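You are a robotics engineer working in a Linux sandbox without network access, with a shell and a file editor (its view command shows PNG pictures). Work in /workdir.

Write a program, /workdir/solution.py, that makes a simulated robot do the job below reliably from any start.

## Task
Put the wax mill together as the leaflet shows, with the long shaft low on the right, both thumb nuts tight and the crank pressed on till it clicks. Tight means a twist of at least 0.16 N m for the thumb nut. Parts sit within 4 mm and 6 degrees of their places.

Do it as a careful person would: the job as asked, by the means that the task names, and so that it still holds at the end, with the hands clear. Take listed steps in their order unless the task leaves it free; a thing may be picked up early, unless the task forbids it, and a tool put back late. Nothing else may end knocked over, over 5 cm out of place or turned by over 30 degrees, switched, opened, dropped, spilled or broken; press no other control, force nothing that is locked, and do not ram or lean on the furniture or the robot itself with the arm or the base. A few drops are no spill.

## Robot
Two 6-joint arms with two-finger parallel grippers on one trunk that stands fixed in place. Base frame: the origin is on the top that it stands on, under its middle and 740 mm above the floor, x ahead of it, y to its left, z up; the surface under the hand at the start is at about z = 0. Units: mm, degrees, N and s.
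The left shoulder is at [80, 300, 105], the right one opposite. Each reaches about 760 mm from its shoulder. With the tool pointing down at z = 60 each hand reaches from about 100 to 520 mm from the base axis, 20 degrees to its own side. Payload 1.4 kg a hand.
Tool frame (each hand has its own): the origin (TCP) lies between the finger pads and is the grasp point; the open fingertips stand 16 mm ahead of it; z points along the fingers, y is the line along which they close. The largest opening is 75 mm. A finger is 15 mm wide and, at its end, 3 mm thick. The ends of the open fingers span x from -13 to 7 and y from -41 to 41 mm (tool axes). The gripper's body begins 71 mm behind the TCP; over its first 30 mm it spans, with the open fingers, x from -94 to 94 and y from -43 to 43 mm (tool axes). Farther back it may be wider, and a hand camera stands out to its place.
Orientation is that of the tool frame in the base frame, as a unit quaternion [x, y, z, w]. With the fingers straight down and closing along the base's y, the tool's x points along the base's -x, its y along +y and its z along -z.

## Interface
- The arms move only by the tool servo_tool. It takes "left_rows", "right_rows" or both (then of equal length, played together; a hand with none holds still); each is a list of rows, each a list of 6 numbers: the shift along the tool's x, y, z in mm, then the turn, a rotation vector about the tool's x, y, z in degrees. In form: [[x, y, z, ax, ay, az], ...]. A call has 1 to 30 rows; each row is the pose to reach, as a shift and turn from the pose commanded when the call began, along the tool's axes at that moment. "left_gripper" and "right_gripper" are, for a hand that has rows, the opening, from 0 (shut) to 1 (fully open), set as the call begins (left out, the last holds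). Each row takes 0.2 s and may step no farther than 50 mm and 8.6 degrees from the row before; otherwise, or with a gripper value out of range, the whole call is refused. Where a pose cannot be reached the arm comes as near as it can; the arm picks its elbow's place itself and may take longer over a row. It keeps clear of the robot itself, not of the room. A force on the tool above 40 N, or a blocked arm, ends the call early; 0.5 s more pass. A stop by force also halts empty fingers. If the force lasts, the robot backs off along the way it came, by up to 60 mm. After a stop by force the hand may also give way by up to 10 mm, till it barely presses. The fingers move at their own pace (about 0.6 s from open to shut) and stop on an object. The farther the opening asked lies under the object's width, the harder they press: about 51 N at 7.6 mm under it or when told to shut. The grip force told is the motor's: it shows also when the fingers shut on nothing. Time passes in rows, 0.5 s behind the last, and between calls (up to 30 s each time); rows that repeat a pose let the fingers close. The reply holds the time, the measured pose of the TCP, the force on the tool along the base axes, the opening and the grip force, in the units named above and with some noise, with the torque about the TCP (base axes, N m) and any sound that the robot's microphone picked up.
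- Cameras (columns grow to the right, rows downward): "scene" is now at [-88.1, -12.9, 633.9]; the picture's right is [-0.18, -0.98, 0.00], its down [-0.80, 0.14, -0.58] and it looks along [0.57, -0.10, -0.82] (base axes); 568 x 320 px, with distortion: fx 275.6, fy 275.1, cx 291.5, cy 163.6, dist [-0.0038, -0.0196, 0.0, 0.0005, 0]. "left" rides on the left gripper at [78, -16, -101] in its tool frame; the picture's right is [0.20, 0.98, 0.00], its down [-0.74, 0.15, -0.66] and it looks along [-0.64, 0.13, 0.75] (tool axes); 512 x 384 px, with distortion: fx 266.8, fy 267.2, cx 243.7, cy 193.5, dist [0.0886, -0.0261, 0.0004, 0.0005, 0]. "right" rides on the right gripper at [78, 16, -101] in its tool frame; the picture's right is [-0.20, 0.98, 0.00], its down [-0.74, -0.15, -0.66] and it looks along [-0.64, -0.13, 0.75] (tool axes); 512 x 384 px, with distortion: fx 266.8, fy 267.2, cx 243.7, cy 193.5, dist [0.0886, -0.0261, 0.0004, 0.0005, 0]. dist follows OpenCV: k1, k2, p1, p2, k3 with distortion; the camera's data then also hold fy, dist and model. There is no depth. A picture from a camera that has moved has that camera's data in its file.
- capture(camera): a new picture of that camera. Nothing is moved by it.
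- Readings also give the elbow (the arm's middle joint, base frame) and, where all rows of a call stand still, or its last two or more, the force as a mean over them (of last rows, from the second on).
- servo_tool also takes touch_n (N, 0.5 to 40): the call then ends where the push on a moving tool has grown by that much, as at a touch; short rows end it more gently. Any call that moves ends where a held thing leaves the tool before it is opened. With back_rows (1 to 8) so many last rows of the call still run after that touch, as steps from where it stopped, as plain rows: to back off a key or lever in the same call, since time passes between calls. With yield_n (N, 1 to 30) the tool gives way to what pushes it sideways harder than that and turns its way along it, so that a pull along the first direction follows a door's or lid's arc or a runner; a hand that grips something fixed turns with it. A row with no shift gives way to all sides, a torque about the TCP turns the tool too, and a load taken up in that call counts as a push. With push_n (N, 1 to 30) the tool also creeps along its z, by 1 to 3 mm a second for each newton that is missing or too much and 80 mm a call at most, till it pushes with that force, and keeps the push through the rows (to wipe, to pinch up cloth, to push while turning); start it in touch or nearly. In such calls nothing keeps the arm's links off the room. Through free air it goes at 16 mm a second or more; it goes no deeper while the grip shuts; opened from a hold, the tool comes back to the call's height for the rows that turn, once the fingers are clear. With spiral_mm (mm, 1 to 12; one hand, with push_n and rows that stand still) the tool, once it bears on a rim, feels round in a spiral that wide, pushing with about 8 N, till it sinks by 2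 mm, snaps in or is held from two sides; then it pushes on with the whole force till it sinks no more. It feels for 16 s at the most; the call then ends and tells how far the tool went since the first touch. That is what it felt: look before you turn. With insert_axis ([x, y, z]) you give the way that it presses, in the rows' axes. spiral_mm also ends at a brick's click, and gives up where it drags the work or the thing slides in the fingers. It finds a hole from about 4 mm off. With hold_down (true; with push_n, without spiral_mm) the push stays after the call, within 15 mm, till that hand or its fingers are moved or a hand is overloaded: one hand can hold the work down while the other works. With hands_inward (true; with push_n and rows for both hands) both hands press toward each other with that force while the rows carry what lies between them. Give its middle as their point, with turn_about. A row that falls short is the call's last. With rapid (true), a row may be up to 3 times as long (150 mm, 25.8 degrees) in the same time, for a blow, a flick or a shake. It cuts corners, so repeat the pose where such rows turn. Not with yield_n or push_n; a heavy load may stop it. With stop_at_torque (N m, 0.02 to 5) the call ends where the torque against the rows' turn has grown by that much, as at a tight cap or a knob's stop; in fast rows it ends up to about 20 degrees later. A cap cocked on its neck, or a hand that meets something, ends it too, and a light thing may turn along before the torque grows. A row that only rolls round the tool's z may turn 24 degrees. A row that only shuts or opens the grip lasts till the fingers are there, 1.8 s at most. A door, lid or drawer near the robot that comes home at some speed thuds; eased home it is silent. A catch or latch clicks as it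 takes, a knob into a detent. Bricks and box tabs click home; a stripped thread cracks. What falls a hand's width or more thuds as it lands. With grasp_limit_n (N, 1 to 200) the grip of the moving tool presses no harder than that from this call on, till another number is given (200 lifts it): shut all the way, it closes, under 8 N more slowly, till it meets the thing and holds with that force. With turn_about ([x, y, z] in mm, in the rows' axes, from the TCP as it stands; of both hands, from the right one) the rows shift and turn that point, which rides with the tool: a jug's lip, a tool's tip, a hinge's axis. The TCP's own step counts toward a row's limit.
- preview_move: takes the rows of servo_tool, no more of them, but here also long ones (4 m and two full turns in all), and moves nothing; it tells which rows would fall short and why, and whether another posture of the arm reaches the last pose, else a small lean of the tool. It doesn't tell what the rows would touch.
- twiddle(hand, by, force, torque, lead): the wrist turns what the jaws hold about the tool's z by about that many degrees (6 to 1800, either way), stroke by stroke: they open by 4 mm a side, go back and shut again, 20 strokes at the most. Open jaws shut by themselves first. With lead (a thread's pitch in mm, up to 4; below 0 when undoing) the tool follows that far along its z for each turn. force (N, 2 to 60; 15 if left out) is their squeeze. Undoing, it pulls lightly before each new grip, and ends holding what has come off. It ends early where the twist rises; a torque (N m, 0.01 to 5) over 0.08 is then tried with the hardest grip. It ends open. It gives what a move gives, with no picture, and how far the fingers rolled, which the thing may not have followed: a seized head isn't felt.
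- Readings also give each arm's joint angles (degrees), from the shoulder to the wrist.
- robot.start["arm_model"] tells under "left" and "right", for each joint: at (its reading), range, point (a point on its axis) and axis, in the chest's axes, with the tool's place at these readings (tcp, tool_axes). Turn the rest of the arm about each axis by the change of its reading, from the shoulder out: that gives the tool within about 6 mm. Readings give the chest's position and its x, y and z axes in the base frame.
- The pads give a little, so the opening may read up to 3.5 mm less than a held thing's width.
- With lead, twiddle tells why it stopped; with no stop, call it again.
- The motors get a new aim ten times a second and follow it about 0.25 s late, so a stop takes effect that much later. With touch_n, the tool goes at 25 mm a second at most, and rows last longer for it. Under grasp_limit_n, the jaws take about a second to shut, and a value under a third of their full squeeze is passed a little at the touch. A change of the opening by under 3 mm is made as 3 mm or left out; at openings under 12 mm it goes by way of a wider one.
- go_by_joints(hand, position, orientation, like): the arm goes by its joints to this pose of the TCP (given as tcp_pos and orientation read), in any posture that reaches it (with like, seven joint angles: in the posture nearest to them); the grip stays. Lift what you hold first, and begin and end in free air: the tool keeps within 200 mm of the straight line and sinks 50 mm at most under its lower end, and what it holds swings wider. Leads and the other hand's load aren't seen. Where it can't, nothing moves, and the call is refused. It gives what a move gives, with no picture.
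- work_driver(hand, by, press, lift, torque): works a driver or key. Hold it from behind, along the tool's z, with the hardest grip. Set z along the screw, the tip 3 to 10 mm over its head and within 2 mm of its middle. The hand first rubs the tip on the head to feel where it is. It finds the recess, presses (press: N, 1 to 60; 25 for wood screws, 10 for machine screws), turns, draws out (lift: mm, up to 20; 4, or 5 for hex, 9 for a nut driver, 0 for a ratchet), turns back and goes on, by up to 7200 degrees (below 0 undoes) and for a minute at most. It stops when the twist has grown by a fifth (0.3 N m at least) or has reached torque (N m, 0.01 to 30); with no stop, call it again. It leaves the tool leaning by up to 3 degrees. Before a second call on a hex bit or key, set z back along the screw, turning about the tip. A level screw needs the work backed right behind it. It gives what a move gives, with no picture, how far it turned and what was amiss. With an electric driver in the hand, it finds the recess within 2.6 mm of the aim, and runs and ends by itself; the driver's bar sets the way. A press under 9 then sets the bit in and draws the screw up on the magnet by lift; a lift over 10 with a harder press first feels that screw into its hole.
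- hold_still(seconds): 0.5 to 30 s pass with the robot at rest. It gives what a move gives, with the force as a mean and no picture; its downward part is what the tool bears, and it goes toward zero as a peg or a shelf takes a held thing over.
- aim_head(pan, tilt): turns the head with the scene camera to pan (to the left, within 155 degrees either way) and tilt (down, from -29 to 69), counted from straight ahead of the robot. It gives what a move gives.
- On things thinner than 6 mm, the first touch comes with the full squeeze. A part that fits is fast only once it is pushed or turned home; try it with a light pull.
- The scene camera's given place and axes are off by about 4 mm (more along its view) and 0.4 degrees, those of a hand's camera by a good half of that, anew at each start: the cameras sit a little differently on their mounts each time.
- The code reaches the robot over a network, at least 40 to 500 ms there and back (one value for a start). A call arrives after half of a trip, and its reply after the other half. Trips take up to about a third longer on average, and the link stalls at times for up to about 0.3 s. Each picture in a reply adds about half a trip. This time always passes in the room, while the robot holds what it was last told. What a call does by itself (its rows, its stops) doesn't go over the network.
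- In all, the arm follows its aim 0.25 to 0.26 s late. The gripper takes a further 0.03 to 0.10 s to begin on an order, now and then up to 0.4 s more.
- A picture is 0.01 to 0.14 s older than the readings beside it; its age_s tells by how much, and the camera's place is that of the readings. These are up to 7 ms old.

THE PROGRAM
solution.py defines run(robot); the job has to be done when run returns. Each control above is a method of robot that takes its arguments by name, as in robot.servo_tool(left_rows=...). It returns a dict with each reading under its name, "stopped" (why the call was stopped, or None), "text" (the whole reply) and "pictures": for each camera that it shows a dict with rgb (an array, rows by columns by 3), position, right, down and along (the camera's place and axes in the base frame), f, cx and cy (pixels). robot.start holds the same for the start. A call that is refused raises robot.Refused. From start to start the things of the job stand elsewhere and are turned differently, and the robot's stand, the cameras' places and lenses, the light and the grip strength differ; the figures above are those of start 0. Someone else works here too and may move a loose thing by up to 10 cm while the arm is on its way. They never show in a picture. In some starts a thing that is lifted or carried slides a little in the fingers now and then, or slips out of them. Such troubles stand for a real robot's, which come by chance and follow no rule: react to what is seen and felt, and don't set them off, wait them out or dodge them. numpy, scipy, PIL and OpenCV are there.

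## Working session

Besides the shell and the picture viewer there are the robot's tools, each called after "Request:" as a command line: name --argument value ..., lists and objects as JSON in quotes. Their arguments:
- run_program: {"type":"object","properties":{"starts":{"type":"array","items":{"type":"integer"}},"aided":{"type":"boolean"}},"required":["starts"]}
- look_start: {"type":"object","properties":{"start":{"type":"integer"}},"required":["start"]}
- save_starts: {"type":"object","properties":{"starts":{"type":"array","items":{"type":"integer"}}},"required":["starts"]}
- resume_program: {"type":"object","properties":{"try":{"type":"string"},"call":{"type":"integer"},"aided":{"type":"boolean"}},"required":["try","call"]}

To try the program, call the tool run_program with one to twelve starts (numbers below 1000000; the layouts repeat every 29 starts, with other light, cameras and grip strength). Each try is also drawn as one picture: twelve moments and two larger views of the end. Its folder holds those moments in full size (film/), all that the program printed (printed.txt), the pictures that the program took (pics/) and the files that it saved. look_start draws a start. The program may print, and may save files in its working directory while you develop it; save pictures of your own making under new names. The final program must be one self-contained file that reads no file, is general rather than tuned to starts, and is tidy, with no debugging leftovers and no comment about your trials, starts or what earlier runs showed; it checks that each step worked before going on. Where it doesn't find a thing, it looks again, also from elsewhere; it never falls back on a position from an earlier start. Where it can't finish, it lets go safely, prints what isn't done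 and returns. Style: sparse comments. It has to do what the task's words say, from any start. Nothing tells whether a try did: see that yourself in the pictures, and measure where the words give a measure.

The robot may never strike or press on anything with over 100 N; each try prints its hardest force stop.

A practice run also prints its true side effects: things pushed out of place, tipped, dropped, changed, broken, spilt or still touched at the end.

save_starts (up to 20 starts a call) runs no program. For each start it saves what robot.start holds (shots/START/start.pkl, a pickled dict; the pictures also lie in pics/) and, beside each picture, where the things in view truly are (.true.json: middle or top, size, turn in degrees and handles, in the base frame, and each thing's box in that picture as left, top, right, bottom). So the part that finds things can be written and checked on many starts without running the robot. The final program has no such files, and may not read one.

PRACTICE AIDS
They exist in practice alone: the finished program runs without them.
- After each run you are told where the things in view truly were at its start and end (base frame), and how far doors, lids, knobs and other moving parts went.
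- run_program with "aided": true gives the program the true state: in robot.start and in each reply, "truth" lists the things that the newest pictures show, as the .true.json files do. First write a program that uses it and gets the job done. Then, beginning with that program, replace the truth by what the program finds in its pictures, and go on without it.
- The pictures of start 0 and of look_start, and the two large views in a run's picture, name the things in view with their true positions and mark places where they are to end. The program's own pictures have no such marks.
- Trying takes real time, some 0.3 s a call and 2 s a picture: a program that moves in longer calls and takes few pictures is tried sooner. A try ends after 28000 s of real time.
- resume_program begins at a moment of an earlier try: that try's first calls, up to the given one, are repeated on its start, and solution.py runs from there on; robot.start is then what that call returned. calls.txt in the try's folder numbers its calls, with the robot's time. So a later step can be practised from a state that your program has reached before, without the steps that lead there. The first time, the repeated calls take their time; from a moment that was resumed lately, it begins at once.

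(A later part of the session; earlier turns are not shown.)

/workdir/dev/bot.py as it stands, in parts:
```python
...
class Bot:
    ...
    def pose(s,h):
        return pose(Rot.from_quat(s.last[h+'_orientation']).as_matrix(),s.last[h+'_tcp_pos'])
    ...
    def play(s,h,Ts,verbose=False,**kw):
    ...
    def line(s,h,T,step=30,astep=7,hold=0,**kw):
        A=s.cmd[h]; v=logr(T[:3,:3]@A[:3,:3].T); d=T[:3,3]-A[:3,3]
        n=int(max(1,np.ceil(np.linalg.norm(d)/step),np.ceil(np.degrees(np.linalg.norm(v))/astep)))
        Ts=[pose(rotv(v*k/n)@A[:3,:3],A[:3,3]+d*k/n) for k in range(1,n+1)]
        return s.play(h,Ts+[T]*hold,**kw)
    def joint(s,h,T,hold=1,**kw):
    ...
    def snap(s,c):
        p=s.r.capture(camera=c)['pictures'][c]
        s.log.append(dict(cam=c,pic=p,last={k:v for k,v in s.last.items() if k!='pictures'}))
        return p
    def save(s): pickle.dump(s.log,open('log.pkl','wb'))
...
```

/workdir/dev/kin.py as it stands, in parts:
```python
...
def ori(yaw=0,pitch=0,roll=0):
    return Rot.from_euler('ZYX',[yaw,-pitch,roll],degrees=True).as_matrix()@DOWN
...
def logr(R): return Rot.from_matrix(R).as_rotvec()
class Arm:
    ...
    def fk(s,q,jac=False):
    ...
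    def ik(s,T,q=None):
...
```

```bash
cd /workdir; cat > solution.py <<'E'
import sys,time; sys.path.insert(0,'/workdir/dev')
from bot import *
np.set_printoptions(precision=1,suppress=True,linewidth=150)
def sh(T,v): T=T.copy(); T[:3,3]+=v; return T
def run(robot):
    b=Bot(robot); h='right'; t0=time.time(); rng=np.random.default_rng(0)
    P=pose(ori(30,25),[330,-100,200]); a=b.arm[h]
    def err(): return np.r_[b.pose(h)[:3,3]-P[:3,3],np.degrees(logr(b.pose(h)[:3,:3]@P[:3,:3].T))]
    b.joint(h,P)
    for k in range(3):
        b.line(h,sh(P,rng.normal(0,20,3))); b.line(h,P); s=[err()[:3]]
        b.play(h,[P]*2); s.append(err()[:3])
        for i in range(4):
            b.play(h,[sh(b.cmd[h],-err()[:3])]*2); s.append(err()[:3])
        print('iter',*s)
    q,_=a.ik(P)
    for amp,n in((.8,6),(.8,6),(.5,10),(.5,10)):
        b.line(h,sh(P,rng.normal(0,20,3))); b.line(h,P); e=err()
        b.play(h,[a.fk(q+amp*(-1)**i*(1-i/n)*np.array([1,1,1,1.5,1.5,1.5])) for i in range(n)]+[P]*2); print('dither',amp,n,e,err())
    print('t',time.time()-t0,b.last['time_s'])
    for k in range(8):
        b.play(h,[sh(P,[0,.7*(k+1),0])]); print('step',round(.7*(k+1),1),err()[:3])
    P=pose(ori(0,10),[330,-330,40]); b.joint(h,sh(P,[0,0,60]),right_gripper=0); b.line(h,P); b.snap(h)
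    for z in (20,14,10,6,2,-2,-6):
        b.line(h,sh(P,[0,0,z-40]),step=5,hold=2); print('press',z,b.pose(h)[:3,3],b.last[h+'_force'],b.last[h+'_wrist_torque'])
    b.line(h,P,hold=1); print(err())
    b.line(h,sh(P,[0,0,-45]),step=3,touch_n=4); print(b.pose(h)[:3,3],b.last[h+'_force'])
    b.play(h,[b.cmd[h]]*2); print(b.pose(h)[:3,3],b.last[h+'_force'])
    b.play(h,[b.cmd[h]]*8,push_n=10); print(b.pose(h)[:3,3],b.last[h+'_force'],b.last['text'][-400:])
    b.play(h,[b.cmd[h]]*2); print(b.pose(h)[:3,3],b.last[h+'_force'])
    b.line(h,P,hold=1); print(err())
    print('t',time.time()-t0,b.last['time_s']); t0=time.time()
    for i in range(3): b.snap(h)
    print('3 pics',time.time()-t0); t0=time.time()
    robot.hold_still(seconds=20); print('20 s',time.time()-t0); t0=time.time()
    for i in range(5): r=robot.preview_move(right_rows=[[0,0,-200,0,0,0]])
    print('5 previews',time.time()-t0,r)
    b.save()
E
```

```text
(no output)
```

Request:
run_program --starts '[2,5]'

```text
start 2: the program ran to its end; ended at 97 s after 67 calls; force stops 2, the hardest at 51 N; side effects: none; picture: runs/008_start2/film.png
truly, at the start (base frame, mm): copper trough middle [484.0, 143.0, 23.0], turned 6.0 degrees; long shaft roller middle [268.0, 325.0, 30.0], turned 90.0 degrees; short shaft roller middle [358.0, 340.0, 30.0], turned -90.0 degrees; bearing block middle [163.0, -45.0, 15.0], turned 34.0 degrees; bridge plate middle [440.0, -223.0, 14.0], turned 84.0 degrees; feed board middle [207.0, 85.0, 6.0], turned -114.0 degrees; thumb nut middle [159.0, -271.0, 9.0], turned 71.0 degrees; mill crank middle [276.0, -176.0, 13.0], turned 24.0 degrees; leaflet middle [631.0, -143.0, 133.0], turned -89.0 degrees
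truly, at the end (base frame, mm): copper trough middle [484.0, 143.0, 23.0], turned 6.0 degrees; long shaft roller middle [268.0, 325.0, 30.0], turned 90.0 degrees; short shaft roller middle [358.0, 340.0, 30.0], turned -90.0 degrees; bearing block middle [163.0, -45.0, 15.0], turned 34.0 degrees; bridge plate middle [440.0, -223.0, 14.0], turned 84.0 degrees; feed board middle [207.0, 85.0, 6.0], turned -114.0 degrees; thumb nut middle [159.0, -271.0, 9.0], turned 71.0 degrees; thumb nut middle [233.0, -442.0, 9.0], turned 106.0 degrees; mill crank middle [276.0, -176.0, 13.0], turned 24.0 degrees; leaflet middle [631.0, -143.0, 133.0], turned -89.0 degrees
opped in row 4 (right hand): the force on the tool passed its limit at 51 N (the readings are from after the stop); the commanded pose is now the measured one
press -6 [ 328.7 -330.    16.1] [-1.1, 0.9, 18.2] [0.01, 0.14, 0.02]
[-3.9  0.2 -4.4  0.1  1.1 -0.2]
time_s: 68.2
left_tcp_pos: [398.6, 297.5, 131.3]
left_orientation: [-0.001, 1.0, -0.002, 0.001]
left_force: [-0.2, 1.3, 0.0]
left_wrist_torque: [0.03, 0.01, -0.01]
left_opening: 75.0
left_gripper_force: 0.2
left_joint angles: [0.3, 25.0, 0.0, 72.6, 82.4, 89.8, 0.4]
left_elbow: [192.0, 298.9, 344.1]
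right_tcp_pos: [326.2, -329.8, 17.4]
right_orientation: [0.001, 0.997, 0.001, 0.079]
right_force: [-0.3, 0.8, 1.1]
right_wrist_torque: [0.01, -0.01, -0.04]
right_opening: 0.0
right_gripper_force: 0.0
right_joint angles: [-6.0, 5.4, 0.0, 123.3, 42.4, 89.0, -5.8]
right_elbow: [105.1, -305.1, 368.0]
right joints allow a turn about the tool's z of: [130.0, -120.0]
chest position: [0.3, -0.0, 105.0]
chest axes: [[1.0, 0.0, 0.0], [0.0, 1.0, 0.0], [0.0, 0.0, 1.0]]
head pan, tilt: [-5.0, 50.0]
stops so far: 2, the hardest at 51 N
stopped in row 8 (right hand): the force on the tool changed by as much as was asked; the commanded pose now lies on the row's line, as far along as the tool got
[ 326.2 -329.8   17.4] [-0.3, 0.8, 1.1]
[ 326.2 -329.8   17.4] [0.4, -0.1, 1.1]
[ 325.8 -329.5   16.3] [0.7, -0.4, 11.9] , 0.09, -0.02]
right_opening: 0.0
right_gripper_force: 0.0
right_joint angles: [-5.9, 5.6, 0.0, 123.3, 42.3, 89.0, -5.8]
right_elbow: [105.1, -305.1, 368.0]
right joints allow a turn about the tool's z of: [130.0, -120.0]
chest position: [0.3, -0.0, 105.0]
chest axes: [[1.0, 0.0, 0.0001], [0.0, 1.0, -0.0001], [-0.0001, 0.0001, 1.0]]
head pan, tilt: [-5.0, 50.0]
stops so far: 2, the hardest at 51 N
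[ 325.8 -329.5   16.3] [1.4, -0.3, 12.6]
[ 2.1 -0.8 -4.5  0.   0.4 -0.1]
t 160.6263837814331 73.8
3 pics 3.7836501598358154
20 s 33.940131425857544
5 previews 3.2096810340881348 {'stopped': None, 'text': 'right hand would fall short: row 1 (row 1: joint 4 at its end (1 is at the shoulder); short by 16.0 mm and 0.0 degrees; no clear posture reaches the last pose from here; it does with the tool turned by [10.0, -11.0, 2.0] degrees about the base axes)', 'right hand would fall short': 'row 1 (row 1: joint 4 at its end (1 is at the shoulder); short by 16.0 mm and 0.0 degrees; no clear posture reaches the last pose from here; it does with the tool turned by [10.0, -11.0, 2.0] degrees about the base axes)', 'pictures': {}}

start 5: the program ran to its end; ended at 111 s after 67 calls; force stops 2, the hardest at 45 N; side effects: none; picture: runs/008_start5/film.png
truly, at the start (base frame, mm): copper trough middle [508.0, 269.0, 23.0], turned 20.0 degrees; long shaft roller middle [268.0, 325.0, 30.0], turned 90.0 degrees; short shaft roller middle [358.0, 340.0, 30.0], turned -90.0 degrees; bearing block middle [179.0, -143.0, 15.0], turned -147.0 degrees; bearing block middle [352.0, -87.0, 15.0], turned -50.0 degrees; bridge plate middle [453.0, -223.0, 14.0], turned -91.0 degrees; feed board middle [473.0, 104.0, 6.0], turned -110.0 degrees; thumb nut middle [180.0, -276.0, 9.0], turned -103.0 degrees; thumb nut middle [246.0, -364.0, 9.0], turned 162.0 degrees; mill crank middle [357.0, -265.0, 13.0], turned -3.0 degrees; leaflet middle [652.0, -191.0, 133.0], turned -89.0 degrees
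truly, at the end (base frame, mm): copper trough middle [508.0, 269.0, 23.0], turned 20.0 degrees; long shaft roller middle [268.0, 325.0, 30.0], turned 90.0 degrees; short shaft roller middle [358.0, 340.0, 30.0], turned -90.0 degrees; bearing block middle [179.0, -143.0, 15.0], turned -147.0 degrees; bearing block middle [352.0, -87.0, 15.0], turned -50.0 degrees; bridge plate middle [453.0, -223.0, 14.0], turned -91.0 degrees; feed board middle [473.0, 104.0, 6.0], turned -110.0 degrees; thumb nut middle [180.0, -276.0, 9.0], turned -103.0 degrees; thumb nut middle [246.0, -364.0, 9.0], turned 162.0 degrees; mill crank middle [357.0, -265.0, 13.0], turned -3.0 degrees; leaflet middle [652.0, -191.0, 133.0], turned -89.0 degrees
 45 N
stopped in row 4 (right hand): the force on the tool passed its limit at 45 N (the readings are from after the stop); the commanded pose is now the measured one
press -6 [ 327.8 -331.2   15.9] [-0.6, -0.2, 16.5] [-0.01, 0.15, 0.01]
[-3.6  0.  -6.4 -0.   0.9  0.2]
time_s: 79.7
left_tcp_pos: [398.3, 297.6, 131.6]
left_orientation: [-0.001, 1.0, -0.001, 0.001]
left_force: [0.1, 0.1, 0.6]
left_wrist_torque: [0.03, 0.02, 0.0]
left_opening: 75.0
left_gripper_force: 0.0
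left_joint angles: [0.3, 24.9, 0.0, 72.6, 82.4, 89.9, 0.3]
left_elbow: [191.0, 299.0, 345.0]
right_tcp_pos: [326.4, -330.7, 16.8]
right_orientation: [-0.001, 0.997, 0.0, 0.079]
right_force: [1.1, 0.1, 1.5]
right_wrist_torque: [-0.01, 0.04, 0.0]
right_opening: 1.4
right_gripper_force: 0.1
right_joint angles: [-6.2, 5.5, 0.0, 123.3, 42.2, 89.0, -6.2]
right_elbow: [105.0, -304.8, 367.8]
right joints allow a turn about the tool's z of: [130.0, -120.0]
chest position: [-0.0, -0.1, 105.0]
chest axes: [[1.0, 0.0, 0.0], [0.0, 1.0, 0.0], [0.0, 0.0, 1.0]]
head pan, tilt: [8.5, 52.1]
stops so far: 2, the hardest at 45 N
stopped in row 8 (right hand): the force on the tool changed by as much as was asked; the commanded pose now lies on the row's line, as far along as the tool got
[ 326.4 -330.7   16.8] [1.1, 0.1, 1.5]
[ 326.6 -330.2   16.8] [-1.9, -0.2, 0.5]
[ 326.3 -330.2   16.1] [0.7, 0.1, 12.1] , 0.13, -0.01]
right_opening: 1.4
right_gripper_force: 0.0
right_joint angles: [-6.1, 5.6, 0.0, 123.3, 42.2, 89.0, -6.2]
right_elbow: [106.1, -305.0, 367.9]
right joints allow a turn about the tool's z of: [130.0, -120.0]
chest position: [-0.0, -0.1, 105.0]
chest axes: [[1.0, 0.0, 0.0001], [0.0, 1.0, -0.0001], [-0.0001, 0.0001, 1.0]]
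head pan, tilt: [8.5, 52.1]
stops so far: 2, the hardest at 45 N
[ 326.3 -330.2   16.1] [0.7, -0.3, 11.2]
[ 1.   0.6 -3.7  0.   0.2 -0.2]
t 185.26811623573303 86.1
3 pics 5.126649856567383
20 s 38.78456783294678
5 previews 5.323243141174316 {'stopped': None, 'text': 'right hand would fall short: row 1 (row 1: joint 4 at its end (1 is at the shoulder); short by 17.0 mm and 0.0 degrees; no clear posture reaches the last pose from here; it does with the tool turned by [10.0, -11.0, 2.0] degrees about the base axes)', 'right hand would fall short': 'row 1 (row 1: joint 4 at its end (1 is at the shoulder); short by 17.0 mm and 0.0 degrees; no clear posture reaches the last pose from here; it does with the tool turned by [10.0, -11.0, 2.0] degrees about the base axes)', 'pictures': {}}
```

```bash
cd /workdir; grep -v -E '^(left_|chest|head|right_(elbow|joint|gripper|opening|orientation|wrist))' runs/008_start2/printed.txt | head -40; ls -l --time-style=full-iso runs/00[89]*/ | grep -E 'solution|film.png|printed'
```

```text
iter [ 2.9  1.4 -1.1] [ 2.6  1.1 -1.5] [ 0.1 -0.4  0.9] [-1.2  0.2  0.5] [-0.8 -0.3  0.5] [-0.1 -0.6 -0.9]
iter [ 0.8  0.3 -1.2] [ 0.7  0.4 -1.2] [0.8 0.2 0. ] [0.4 0.6 0. ] [-0.2 -0.2  0.2] [-0.2 -0.2  0.2]
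iter [ 0.8  0.5 -0.2] [ 0.9  0.5 -0.3] [0.3 0.1 0. ] [-0.7 -0.6  0.3] [-0.6 -0.2  0.3] [-0.7 -0.2  0.3]
dither 0.8 6 [ 0.9  0.9 -1.   0.1  0.  -0.3] [ 1.1 -0.2 -2.3 -0.1  0.2  0.2]
dither 0.8 6 [ 1.4  1.5 -1.4  0.2 -0.2  0. ] [ 0.6  0.1 -0.6 -0.1  0.1  0.1]
dither 0.5 10 [ 1.1  0.4  0.4 -0.   0.   0. ] [0.9 1.8 0.1 0.1 0.  0.1]
dither 0.5 10 [ 0.9  0.7 -0.8  0.   0.2 -0.3] [ 0.1  0.9 -0.2 -0.1 -0.   0. ]
t 97.61131525039673 43.3
step 0.7 [ 0.2  1.  -0.2]
step 1.4 [ 0.4  2.1 -0.1]
step 2.1 [ 0.4  2.1 -0.1]
step 2.8 [-0.5  3.4  0.2]
step 3.5 [-0.3  3.6  0.3]
step 4.2 [0.  4.  0.5]
step 4.9 [-0.3  5.7  0.7]
step 5.6 [0.4 6.4 0.7]
press 20 [ 328.9 -330.2   21.1] [-0.8, 0.6, 1.1] [-0.02, 0.02, -0.01]
press 14 [ 329.3 -330.3   16.7] [-1.9, 0.9, 8.0] [0.02, 0.0, -0.01]
press 10 [ 329.2 -329.5   16.1] [0.4, 0.0, 17.6] [0.02, 0.14, 0.03]
press 6 [ 327.4 -329.9   14.5] [-1.4, 0.2, 26.2] [-0.02, 0.13, 0.0]
press 2 [ 326.  -330.4   12.1] [-0.1, 0.8, 27.6] [0.02, 0.18, 0.05]
time_s: 63.1
right_tcp_pos: [328.6, -330.4, 16.2]
right_force: [-1.0, -0.3, 17.4]
right_mean force: [1.39, 1.0, 41.4]
right joints allow a turn about the tool's z of: [130.0, -120.0]
stops so far: 1, the hardest at 43 N
stopped in row 3 (right hand): the force on the tool passed its limit at 43 N (the readings are from after the stop); the commanded pose is now the measured one
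press -2 [ 328.6 -330.4   16.2] [-1.0, -0.3, 17.4] [0.08, 0.08, 0.0]
time_s: 64.5
right_tcp_pos: [328.7, -330.0, 16.1]
right_force: [-1.1, 0.9, 18.2]
right joints allow a turn about the tool's z of: [130.0, -120.0]
stops so far: 2, the hardest at 51 N
stopped in row 4 (right hand): the force on the tool passed its limit at 51 N (the readings are from after the stop); the commanded pose is now the measured one
press -6 [ 328.7 -330.    16.1] [-1.1, 0.9, 18.2] [0.01, 0.14, 0.02]
[-3.9  0.2 -4.4  0.1  1.1 -0.2]
time_s: 68.2
right_tcp_pos: [326.2, -329.8, 17.4]
right_force: [-0.3, 0.8, 1.1]
-rw-r--r-- 1 agent agent 1325379 1970-01-01 00:00:00.000000000 +0000 film.png
-rw-r--r-- 1 agent agent    5676 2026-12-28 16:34:59.953601572 +0000 printed.txt
-rw-r--r-- 1 agent agent    2138 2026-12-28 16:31:37.552899674 +0000 solution.py
-rw-r--r-- 1 agent agent 1304888 1970-01-01 00:00:00.000000000 +0000 film.png
-rw-r--r-- 1 agent agent    5685 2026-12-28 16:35:32.895381734 +0000 printed.txt
-rw-r--r-- 1 agent agent    2138 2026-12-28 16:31:37.621137793 +0000 solution.py
```

```bash
cd /workdir && ls && cat src/a_geom.py src/b_shape.py
```

```text
dev
pics
runs
shots
solution.py
src
start0
tmp
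"""Assembles the wax mill with two arms, guided by model edges fitted to the camera pictures."""
import itertools

import cv2
import numpy as np
from scipy import ndimage
from scipy.spatial import ConvexHull
from scipy.spatial.transform import Rotation

HANDS = ("left", "right")
EX, EY, EZ = np.eye(3)
inv, norm = np.linalg.inv, np.linalg.norm


# ---------------------------------------------------------------- geometry

def skew(v):
    return np.array([[0, -v[2], v[1]], [v[2], 0, -v[0]], [-v[1], v[0], 0.0]])


def rot(v):
    """Rotation matrix of a rotation vector in degrees."""
    v = np.radians(v)
    a = np.sqrt(v @ v)
    if a < 1e-12:
        return np.eye(3)
    k = skew(v / a)
    return np.eye(3) + np.sin(a) * k + (1 - np.cos(a)) * k @ k


def rotvec(R):
    return np.degrees(cv2.Rodrigues(np.ascontiguousarray(R[:3, :3]))[0].ravel())


def pose(p=(0, 0, 0), R=None):
    T = np.eye(4)
    T[:3, 3] = p
    if R is not None:
        T[:3, :3] = R
    return T


def flat(x, y, z=0.0, yaw=0.0):
    return pose((x, y, z), rot(EZ * yaw))


def twist(d):
    return pose(d[:3], rot(np.asarray(d[3:], float)))


def untwist(T):
    return np.r_[T[:3, 3], rotvec(T)]


def apply(T, X):
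    return np.asarray(X, float) @ T[:3, :3].T + T[:3, 3]


def shifted(T, v):
    return pose(v) @ T


def turned(T, v, about):
    R = rot(np.asarray(v, float))
    return pose(about - R @ about, R) @ T


def adjoint(T):
    """Carries a small motion (mm, degrees) given in frame T over to T's parent."""
    R = T[:3, :3]
    return np.block([[R, skew(T[:3, 3]) @ R * np.pi / 180], [np.zeros((3, 3)), R]])


def spread(sigmas, T=np.eye(4)):
    A = adjoint(T)
    return A @ np.diag(np.square(sigmas, dtype=float)) @ A.T


def yaw_of(T):
    return np.degrees(np.arctan2(T[1, 0], T[0, 0]))


def wrap(a, period=360.0):
    return (a + period / 2) % period - period / 2


def tool_axes(yaw, pitch=0.0, roll=0.0):
    """Fingers down, leaning by pitch toward the heading yaw, the camera trailing."""
    return rot(EZ * yaw) @ rot(-EY * pitch) @ rot(EX * roll) @ np.diag([-1.0, 1, -1])


def between(A, B, t):
    return pose(A[:3, 3] + t * (B[:3, 3] - A[:3, 3]), rot(t * rotvec(B @ inv(A))) @ A[:3, :3])
from a_geom import *


# ---------------------------------------------------------------- shapes

def box(x, y, z):
    return np.array(list(itertools.product(x, y, z)), float)


def prism(outline, span, axis):
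    """An outline in the two other axes, drawn out along one axis."""
    return np.array([np.insert(np.array(p, float), axis, s) for s in span for p in outline])


def lathe(profile, axis, at=(0, 0, 0), n=24):
    """Rings (radius, place on the axis) turned about an axis."""
    a = np.arange(n) * 2 * np.pi / n
    return np.vstack([prism(np.c_[r * np.cos(a), r * np.sin(a)], [s], axis) for r, s in profile]) + at


def mirrored(V, axis):
    return V * (1 - 2 * np.eye(3)[axis])


class Shape:
    """A union of convex pieces (material, corners), with drawn rings (material, corners, normal)."""

    def __init__(self, pieces, rings=()):
        self.pieces = pieces
        planes, first, material, group, edges, corners = [], [], [], [], [], []
        for name, V in pieces:
            hull = ConvexHull(V)
            eq = hull.equations
            same = np.abs((eq[:, None] - eq[None]) * [30, 30, 30, 1]).max(2) < 0.02
            keep, face = np.unique(same.argmax(1), return_inverse=True)
            n0, v0 = len(planes), len(corners)
            smooth = np.arange(len(keep))
            for i, (tri, near) in enumerate(zip(hull.simplices, hull.neighbors)):
                for k, j in enumerate(near):
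                    if face[i] < face[j]:
                        sharp = eq[i, :3] @ eq[j, :3] < 0.94
                        edges.append((*(np.delete(tri, k) + v0), face[i] + n0, face[j] + n0, sharp))
                        if not sharp:
                            smooth[smooth == smooth[face[j]]] = smooth[face[i]]
            first.append(n0)
            planes += list(eq[keep])
            group += list(smooth + n0)
            material += [name] * len(keep)
            corners += list(V)
        self.solid = len(planes)
        for name, V, n in rings:
            v0, f = len(corners), len(planes)
            edges += [(v0 + k, v0 + (k + 1) % len(V), f, f, 2) for k in range(len(V))]
            planes.append(np.r_[n, -np.dot(n, V[0])])
            material.append(name)
            corners += list(V)
        self.planes, self.first, self.group = np.array(planes), np.array(first), np.array(group)
        self.material, self.edges, self.corners = np.array(material), np.array(edges, int), np.array(corners)
        self.low, self.high = self.corners.min(0), self.corners.max(0)
        self.spans = list(zip(first, first[1:] + [self.solid]))
        self.boxes = np.array([[V.min(0), V.max(0)] for _, V in pieces])

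    def cast(self, origin, D):
        """Distance along each ray to the first face that it meets, and that face."""
        depth, face = np.full(len(D), np.inf), np.full(len(D), -1)
        D = np.where(np.abs(D) < 1e-9, 1e-9, D)
        for (a, b), bounds in zip(self.spans, self.boxes):
            t = (bounds - origin)[:, None] / D
            rays = np.flatnonzero(t.min(0).max(1) <= t.max(0).min(1))
            if not len(rays):
                continue
            P = self.planes[a:b]
            slope = D[rays] @ P[:, :3].T
            t = -(P[:, :3] @ origin + P[:, 3]) / np.where(slope == 0, 1e-12, slope)
            entry = np.where(slope < 0, t, -np.inf)
            t0 = entry.max(1)
            hit = (t0 < np.where(slope >= 0, t, np.inf).min(1)) & (t0 > 0) & (t0 < depth[rays])
            depth[rays[hit]], face[rays[hit]] = t0[hit], a + entry[hit].argmax(1)
        return depth, face

    def distance(self, X, within=40.0):
        """A lower bound of each point's distance from the shape, negative inside it."""
        d = np.full(len(X), within)
        close = np.flatnonzero(((X > self.low - within) & (X < self.high + within)).all(1))
        if len(close):
            P = self.planes[:self.solid]
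            faces = np.maximum.reduceat(P[:, :3] @ X[close].T + P[:, 3:], self.first)
            d[close] = np.minimum(faces.min(0), within)
        return d

    def skin(self, step):
        """Points spread over the surface."""
        X = []
        for _, V in self.pieces:
            for a, b, c in V[ConvexHull(V).simplices]:
                n = int(max(norm(b - a), norm(c - a), norm(c - b)) / step * 1.5) + 1
                X += [a + (b - a) * i / n + (c - a) * j / n for i in range(n + 1) for j in range(n + 1 - i)]
        X = np.array(X)
        X = X[np.argsort(-norm(X - X.mean(0), axis=1))]
        return X[np.unique(np.round(X / step), axis=0, return_index=True)[1]]
```

```bash
cd /workdir && cat src/c_parts.py src/d_vision.py dev/kin.py
```

```text
from b_shape import *


# ---------------------------------------------------------------- the parts, in the mill's axes (x away, y left)

CHEEK_Y, STUD_X, PIN_X = 71.0, 24.0, -67.0
BASE_TOP, SLOT_FOOT, BRACKET_TOP, CHEEK_TOP, STUD_TOP = 10.0, 80.0, 100.0, 163.0, 185.5
SHAFT_Z = SLOT_FOOT + 8


def ring(radius, axis, at):
    return lathe([(radius, 0)], axis, at, 16)


def make_frame():
    prong = np.vstack([box((8.35, 40), (62, 80), (SLOT_FOOT, CHEEK_TOP - 4.4)), box((11.6, 37), (65, 77), [CHEEK_TOP])])
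    side = [prism([(-52, BASE_TOP), (52, BASE_TOP), (40, SLOT_FOOT), (-40, SLOT_FOOT)], (62, 80), 1),
            prong, mirrored(prong, 0),
            prism([(-40, BRACKET_TOP), (-88, BRACKET_TOP), (-88, 93.2), (-40, 68.2)], (64, 78), 1)]
    rib = prism([(30.3, BASE_TOP), (33.5, BASE_TOP), (33.5, 13), (32, 13)], (-35, 35), 1)
    base = np.vstack([box((-59, 59), (-99, 99), (0, BASE_TOP - 1.5)), box((-57.5, 57.5), (-97.5, 97.5), [BASE_TOP])])
    pieces = [("green", V) for V in [base, rib, mirrored(rib, 0), *side, *(mirrored(V, 1) for V in side)]]
    for s in (1, -1):
        pieces += [("steel", lathe([(3.4, CHEEK_TOP), (3.4, STUD_TOP)], 2, (s * STUD_X, s * CHEEK_Y, 0))),
                   ("steel", lathe([(3, BRACKET_TOP), (3, 109.5), (1.2, 115.5)], 2, (PIN_X, s * CHEEK_Y, 0)))]
    return Shape(pieces)


def make_cradle():
    wall = [box((-70, 70), (63.6, 77.6), (3, 22))]
    wall += [box(x, (63.6, 77.6), (22, 36)) for x in ((-70, -54), (-36, 36), (54, 70))]
    return Shape([("wood", V) for V in [box((-69, 69), (-83.4, 83.4), (0, 3)), *wall, *(mirrored(V, 1) for V in wall)]])


def make_roller(long):
    pieces = [[(21.3, -56), (22, -55.3), (22, 55.3), (21.3, 56)], [(8, 56), (8, 81)], [(8, -56), (8, -81 - 12.5 * long)]]
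    if long:
        pieces.append([(6, -93.5), (6, -106.5), (4.2, -109.5)])
    return Shape([("steel", lathe(p, 1)) for p in pieces])


def make_trough():
    side, end = box((25.9, 29), (-58, 58), (0, 46)), box((-25.9, 25.9), (54.9, 58), (0, 46))
    floor = box((-25.9, 25.9), (-54.9, 54.9), (0, 4))
    return Shape([("copper", V) for V in (side, mirrored(side, 0), end, mirrored(end, 1), floor)])


def make_block():
    flange = box((-13, 13), (10, 13.5), (5.6, 30))
    core = np.vstack([box((-8.1, 8.1), (-10, 10), (3.5, 30)), box((-6.4, 6.4), (-10, 10), [0])])
    return Shape([("brass", V) for V in (flange, mirrored(flange, 1), core)])


def make_bridge():
    grip = np.vstack([box((-6.8, 6.8), (-29.4, 29.4), (7.8, 25.5)), box((-4.3, 4.3), (-26.9, 26.9), [28])])
    return Shape([("red", box((-35, 35), (-86, 86), (0, 7.8))), ("red", grip)],
                 [("red", ring(4.5, 2, (s * STUD_X, s * CHEEK_Y, 7.8)), EZ) for s in (1, -1)])


def make_board():
    return Shape([("brown", box((-24, 24), (-84, 84), (0, 12)))],
                 [("brown", ring(3.4, 2, (0, s * CHEEK_Y, 12)), EZ) for s in (1, -1)])


def make_nut():
    return Shape([("iron", lathe([(14.7, 5), (14.7, 17)], 2)), ("iron", lathe([(8, 0), (8, 5)], 2))],
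                 [("iron", ring(4, 2, (0, 0, 17)), EZ)])


def make_crank():
    """Its origin is the mouth of the socket; the arm lies along x."""
    grip = lathe([(9.7, -24.8), (13, -31), (13, -70), (10.1, -74.8)], 1, (57.7, 0, 0))
    return Shape([("iron", lathe([(13, -24), (13, 0)], 1)), ("iron", box((10, 65), (-24, -18), (-7.7, 7.7))),
                  ("wood", grip)], [("iron", ring(7.6, 1, (0, 0, 0)), EY)])


def make_finger():
    layers = [box((7, -3.5), (0, 2.2), [15]), box((7, -29), (1.4, 6.6), [-13]), box((7, -62), (3.2, 23), [-49]),
              box((7, -100), (3.6, 24), (-58, -69))]
    return [np.vstack(pair) for pair in zip(layers, layers[1:])]


FRAME, CRADLE = make_frame(), make_cradle()
SHAPES = dict(trough=make_trough(), long=make_roller(True), short=make_roller(False), block=make_block(),
              bridge=make_bridge(), board=make_board(), nut=make_nut(), crank=make_crank())
FINGERS = [Shape([("finger", V * [1, s, 1]) for V in make_finger()]) for s in (1, -1)]
PALM = Shape([("finger", box((-94, 9), (-43, 43), (-100, -64)))])


def fingers(opening):
    return [(FINGERS[0], pose((0, opening / 2, 0))), (FINGERS[1], pose((0, -opening / 2, 0))), (PALM, np.eye(4))]
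from c_parts import *


# ---------------------------------------------------------------- pictures

class View:
    """One picture with its lens; poses given to it are in the camera's frame."""

    def __init__(self, picture):
        self.rgb = np.asarray(picture["rgb"], np.float32)
        self.size = np.array(self.rgb.shape[1::-1])
        self.f = np.array([picture["f"], picture.get("fy", picture["f"])])
        self.centre = np.array([picture["cx"], picture["cy"]])
        self.dist = np.array(picture.get("dist", np.zeros(5)), float)
        axes = np.c_[picture["right"], picture["down"], picture["along"]]
        self.pose = pose(picture["position"], Rotation.from_matrix(axes).as_matrix())
        self.tone = cv2.GaussianBlur(np.sqrt(self.rgb + 6) * 16, (0, 0), 0.6)

    def project(self, X):
        xy = X[..., :2] / np.maximum(X[..., 2:], 1.0)
        r = np.minimum((xy ** 2).sum(-1, keepdims=True), 2.2)
        k1, k2, p1, p2, k3 = self.dist
        cross = 2 * xy[..., :1] * xy[..., 1:]
        xy = xy * (1 + r * (k1 + r * (k2 + r * k3))) + cross * [p1, p2] + (r + 2 * xy ** 2) * [p2, p1]
        return xy * self.f + self.centre

    def rays(self, uv):
        K = np.array([[self.f[0], 0, self.centre[0]], [0, self.f[1], self.centre[1]], [0, 0, 1]])
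        xy = cv2.undistortPoints(np.asarray(uv, float).reshape(-1, 1, 2), K, self.dist)[:, 0]
        return np.c_[xy, np.ones(len(xy))]

    def inside(self, uv, margin=0):
        return ((uv >= margin) & (uv <= self.size - 1 - margin)).all(-1)

    def mask(self, bodies):
        M = np.zeros(self.rgb.shape[:2], np.uint8)
        for shape, T in bodies:
            for _, V in shape.pieces:
                X = apply(T, V)
                if X[:, 2].min() > 5:
                    uv = np.clip(self.project(X), -2000, 2000)
                    cv2.fillConvexPoly(M, cv2.convexHull(np.int32(np.round(uv * 8))), 1, shift=3)
        return M

    @staticmethod
    def cast(bodies, D):
        """Depth, surface number, material and plane of what each ray meets first."""
        depth, surface = np.full(len(D), np.inf), np.full(len(D), -1)
        material, plane = np.full(len(D), "", "U8"), np.zeros((len(D), 4))
        for k, (shape, T) in enumerate(bodies):
            t, face = shape.cast(inv(T)[:3, 3], D @ T[:3, :3])
            hit = t < depth
            face = face[hit]
            depth[hit], surface[hit] = t[hit], shape.group[face] + 1000 * k
            material[hit], plane[hit] = shape.material[face], shape.planes[face] @ inv(T)
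        return depth, surface, material, plane

    def outline(self, shape, T, others=(), step=4.0, skip=()):
        """Points on the shape's visible edges, with the materials on both sides of each."""
        i, j, f, g, sharp = shape.edges.T
        front = shape.planes @ inv(T)[:, 3] > 0
        C = apply(T, shape.corners)
        use = (front[f] != front[g]) | (front[f] & (sharp > 0))
        use = np.flatnonzero(use & (np.minimum(C[i, 2], C[j, 2]) > 10) & ~np.isin(shape.material[f], skip))
        length = np.minimum(norm(self.project(C[i[use]]) - self.project(C[j[use]]), axis=1), 600)
        count = np.diff(np.r_[0, np.floor(np.cumsum(length) / step)]).astype(int)
        edge = np.repeat(use, count)
        t = np.concatenate([(np.arange(n) + 0.5) / max(n, 1) for n in count] + [[]])[:, None]
        X = C[i[edge]] * (1 - t) + C[j[edge]] * t
        uv = self.project(X)
        n = (self.project(X + 0.01 * (C[j[edge]] - C[i[edge]])) - uv)[:, ::-1] * [1, -1]
        n /= norm(n, axis=1, keepdims=True) + 1e-12
        ok = self.inside(uv, 4)
        edge, t, X, uv, n = edge[ok], t[ok], X[ok], uv[ok], n[ok]
        if not len(X):
            return None
        D = X / X[:, 2:]
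        side = np.c_[n / self.f, np.zeros(len(n))]
        rays = np.vstack([D + s * side for s in (0, -0.4, 0.4, -2.2, 2.2)])
        depth, surface, material, plane = (a.reshape(5, len(X), *a.shape[1:])
                                           for a in self.cast([(shape, T), *others], rays))
        ring = sharp[edge] == 2
        own = (surface[1:3] >= 0) & (surface[1:3] < 1000)
        crease = (plane[1, :, :3] * plane[2, :, :3]).sum(1) < 0.95
        differ = crease | (np.abs(plane[1, :, 3] - plane[2, :, 3]) > 8) | (material[1] != material[2])
        ok = (depth[0] > X[:, 2] - 0.7) & own.any(0) & (differ | ring)
        ok &= (depth[1:3].min(0) > X[:, 2] - 6) & (np.abs(depth[1:3] - X[:, 2]).min(0) < 8)
        ok &= (material[1] == material[3]) & (material[2] == material[4])
        lone = (surface[1] == surface[3]) & (surface[2] == surface[4])
        ok &= lone | (material[1] != material[2])
        if ok.sum() < 6:
            return None
        return dict(X=apply(inv(T), X[ok]), uv=uv[ok], n=n[ok], sides=material[1:3, ok], edge=edge[ok], t=t[ok],
                    weight=np.where(lone[ok], 1.0, 0.4))

    def sample(self, image, uv):
        uv = uv.astype(np.float32)
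        return cv2.remap(image, uv[..., 0], uv[..., 1], cv2.INTER_LINEAR, borderMode=cv2.BORDER_REPLICATE)

    def strength(self, e, reach):
        """How much each place across each edge point looks like that edge, in half pixel steps."""
        s = np.arange(-2 * reach - 1, 2 * reach + 2) / 2
        line = e["uv"][:, None] + s[:, None] * e["n"][:, None]
        along = e["n"][:, None, ::-1] * [1, -1]
        tone = sum(self.sample(self.tone, line + k * along) for k in (-1.2, 0, 1.2)) / 3
        step = tone[:, 2:] - tone[:, :-2]
        grey = step.mean(2, keepdims=True)
        return np.sqrt(grey[..., 0] ** 2 + 2 * ((step - grey) ** 2).sum(2))

    def slopes(self, e, T):
        """Pixels that each edge point moves across its edge for a small motion of the shape."""
        X = apply(T, e["X"])
        g = np.stack([((self.project(X + 0.01 * a) - self.project(X)) * e["n"]).sum(1) for a in T[:3, :3].T], 1) * 100
        return np.c_[g, np.cross(e["X"], g) * np.pi / 180]
import numpy as np
from scipy.spatial.transform import Rotation as Rot

def pose(R,p):
    M=np.eye(4); M[:3,:3]=R; M[:3,3]=p; return M
DOWN=np.diag([-1.,1,-1])
def ori(yaw=0,pitch=0,roll=0):
    return Rot.from_euler('ZYX',[yaw,-pitch,roll],degrees=True).as_matrix()@DOWN
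def rotv(v):
    v=np.asarray(v,float); a=np.sqrt(v@v)
    if a<1e-12: return np.eye(3)
    x,y,z=v/a; K=np.array([[0,-z,y],[z,0,-x],[-y,x,0]])
    return np.eye(3)+np.sin(a)*K+(1-np.cos(a))*K@K
def logr(R): return Rot.from_matrix(R).as_rotvec()
class Arm:
    def __init__(s,start,h):
        m=start['arm_model'][h]; k=[0,1,3,4,5,6]
        s.at=np.array(m['at'])[k]; s.rng=np.array(m['range'])[k]
        s.pt=np.array(m['point'])[k]+start['chest position']; ax=np.array(m['axis'])[k]
        s.ax=ax/np.linalg.norm(ax,axis=1)[:,None]
        s.T0=pose(Rot.from_matrix(np.array(m['tool_axes']).T).as_matrix(),np.array(m['tcp'])+start['chest position'])
    def fk(s,q,jac=False):
        R=np.eye(3); t=np.zeros(3); A=[];P=[]
        for i in range(6):
            A.append(R@s.ax[i]); P.append(R@s.pt[i]+t)
            Ri=rotv(s.ax[i]*np.radians(q[i]-s.at[i]))
            t=t+R@(s.pt[i]-Ri@s.pt[i]); R=R@Ri
        T=pose(R,t)@s.T0
        if not jac: return T
        A=np.array(A);P=np.array(P)
        return T,np.vstack([np.cross(A,T[:3,3]-P).T,A.T]),P
    def ik(s,T,q=None):
        if q is None:
            q=s.at.copy(); d=T[:2,3]-s.pt[0,:2]; q[0]=np.degrees(np.arctan2(d[1],d[0]))*s.ax[0,2]
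        q=np.array(q,float)
        for it in range(60):
            F,J,_=s.fk(q,True)
            e=np.r_[T[:3,3]-F[:3,3],200*logr(T[:3,:3]@F[:3,:3].T)]
            if e@e<0.01: break
            J[3:]*=200
            dq=np.degrees(np.linalg.solve(J.T@J+25*np.eye(6),J.T@e))
            q+=dq*min(1,25/np.abs(dq).max())
        q=(q+180)%360-180
        m=np.minimum(q-s.rng[:,0],s.rng[:,1]-q).min()
        return q,(m if e@e<1 else -99)
```

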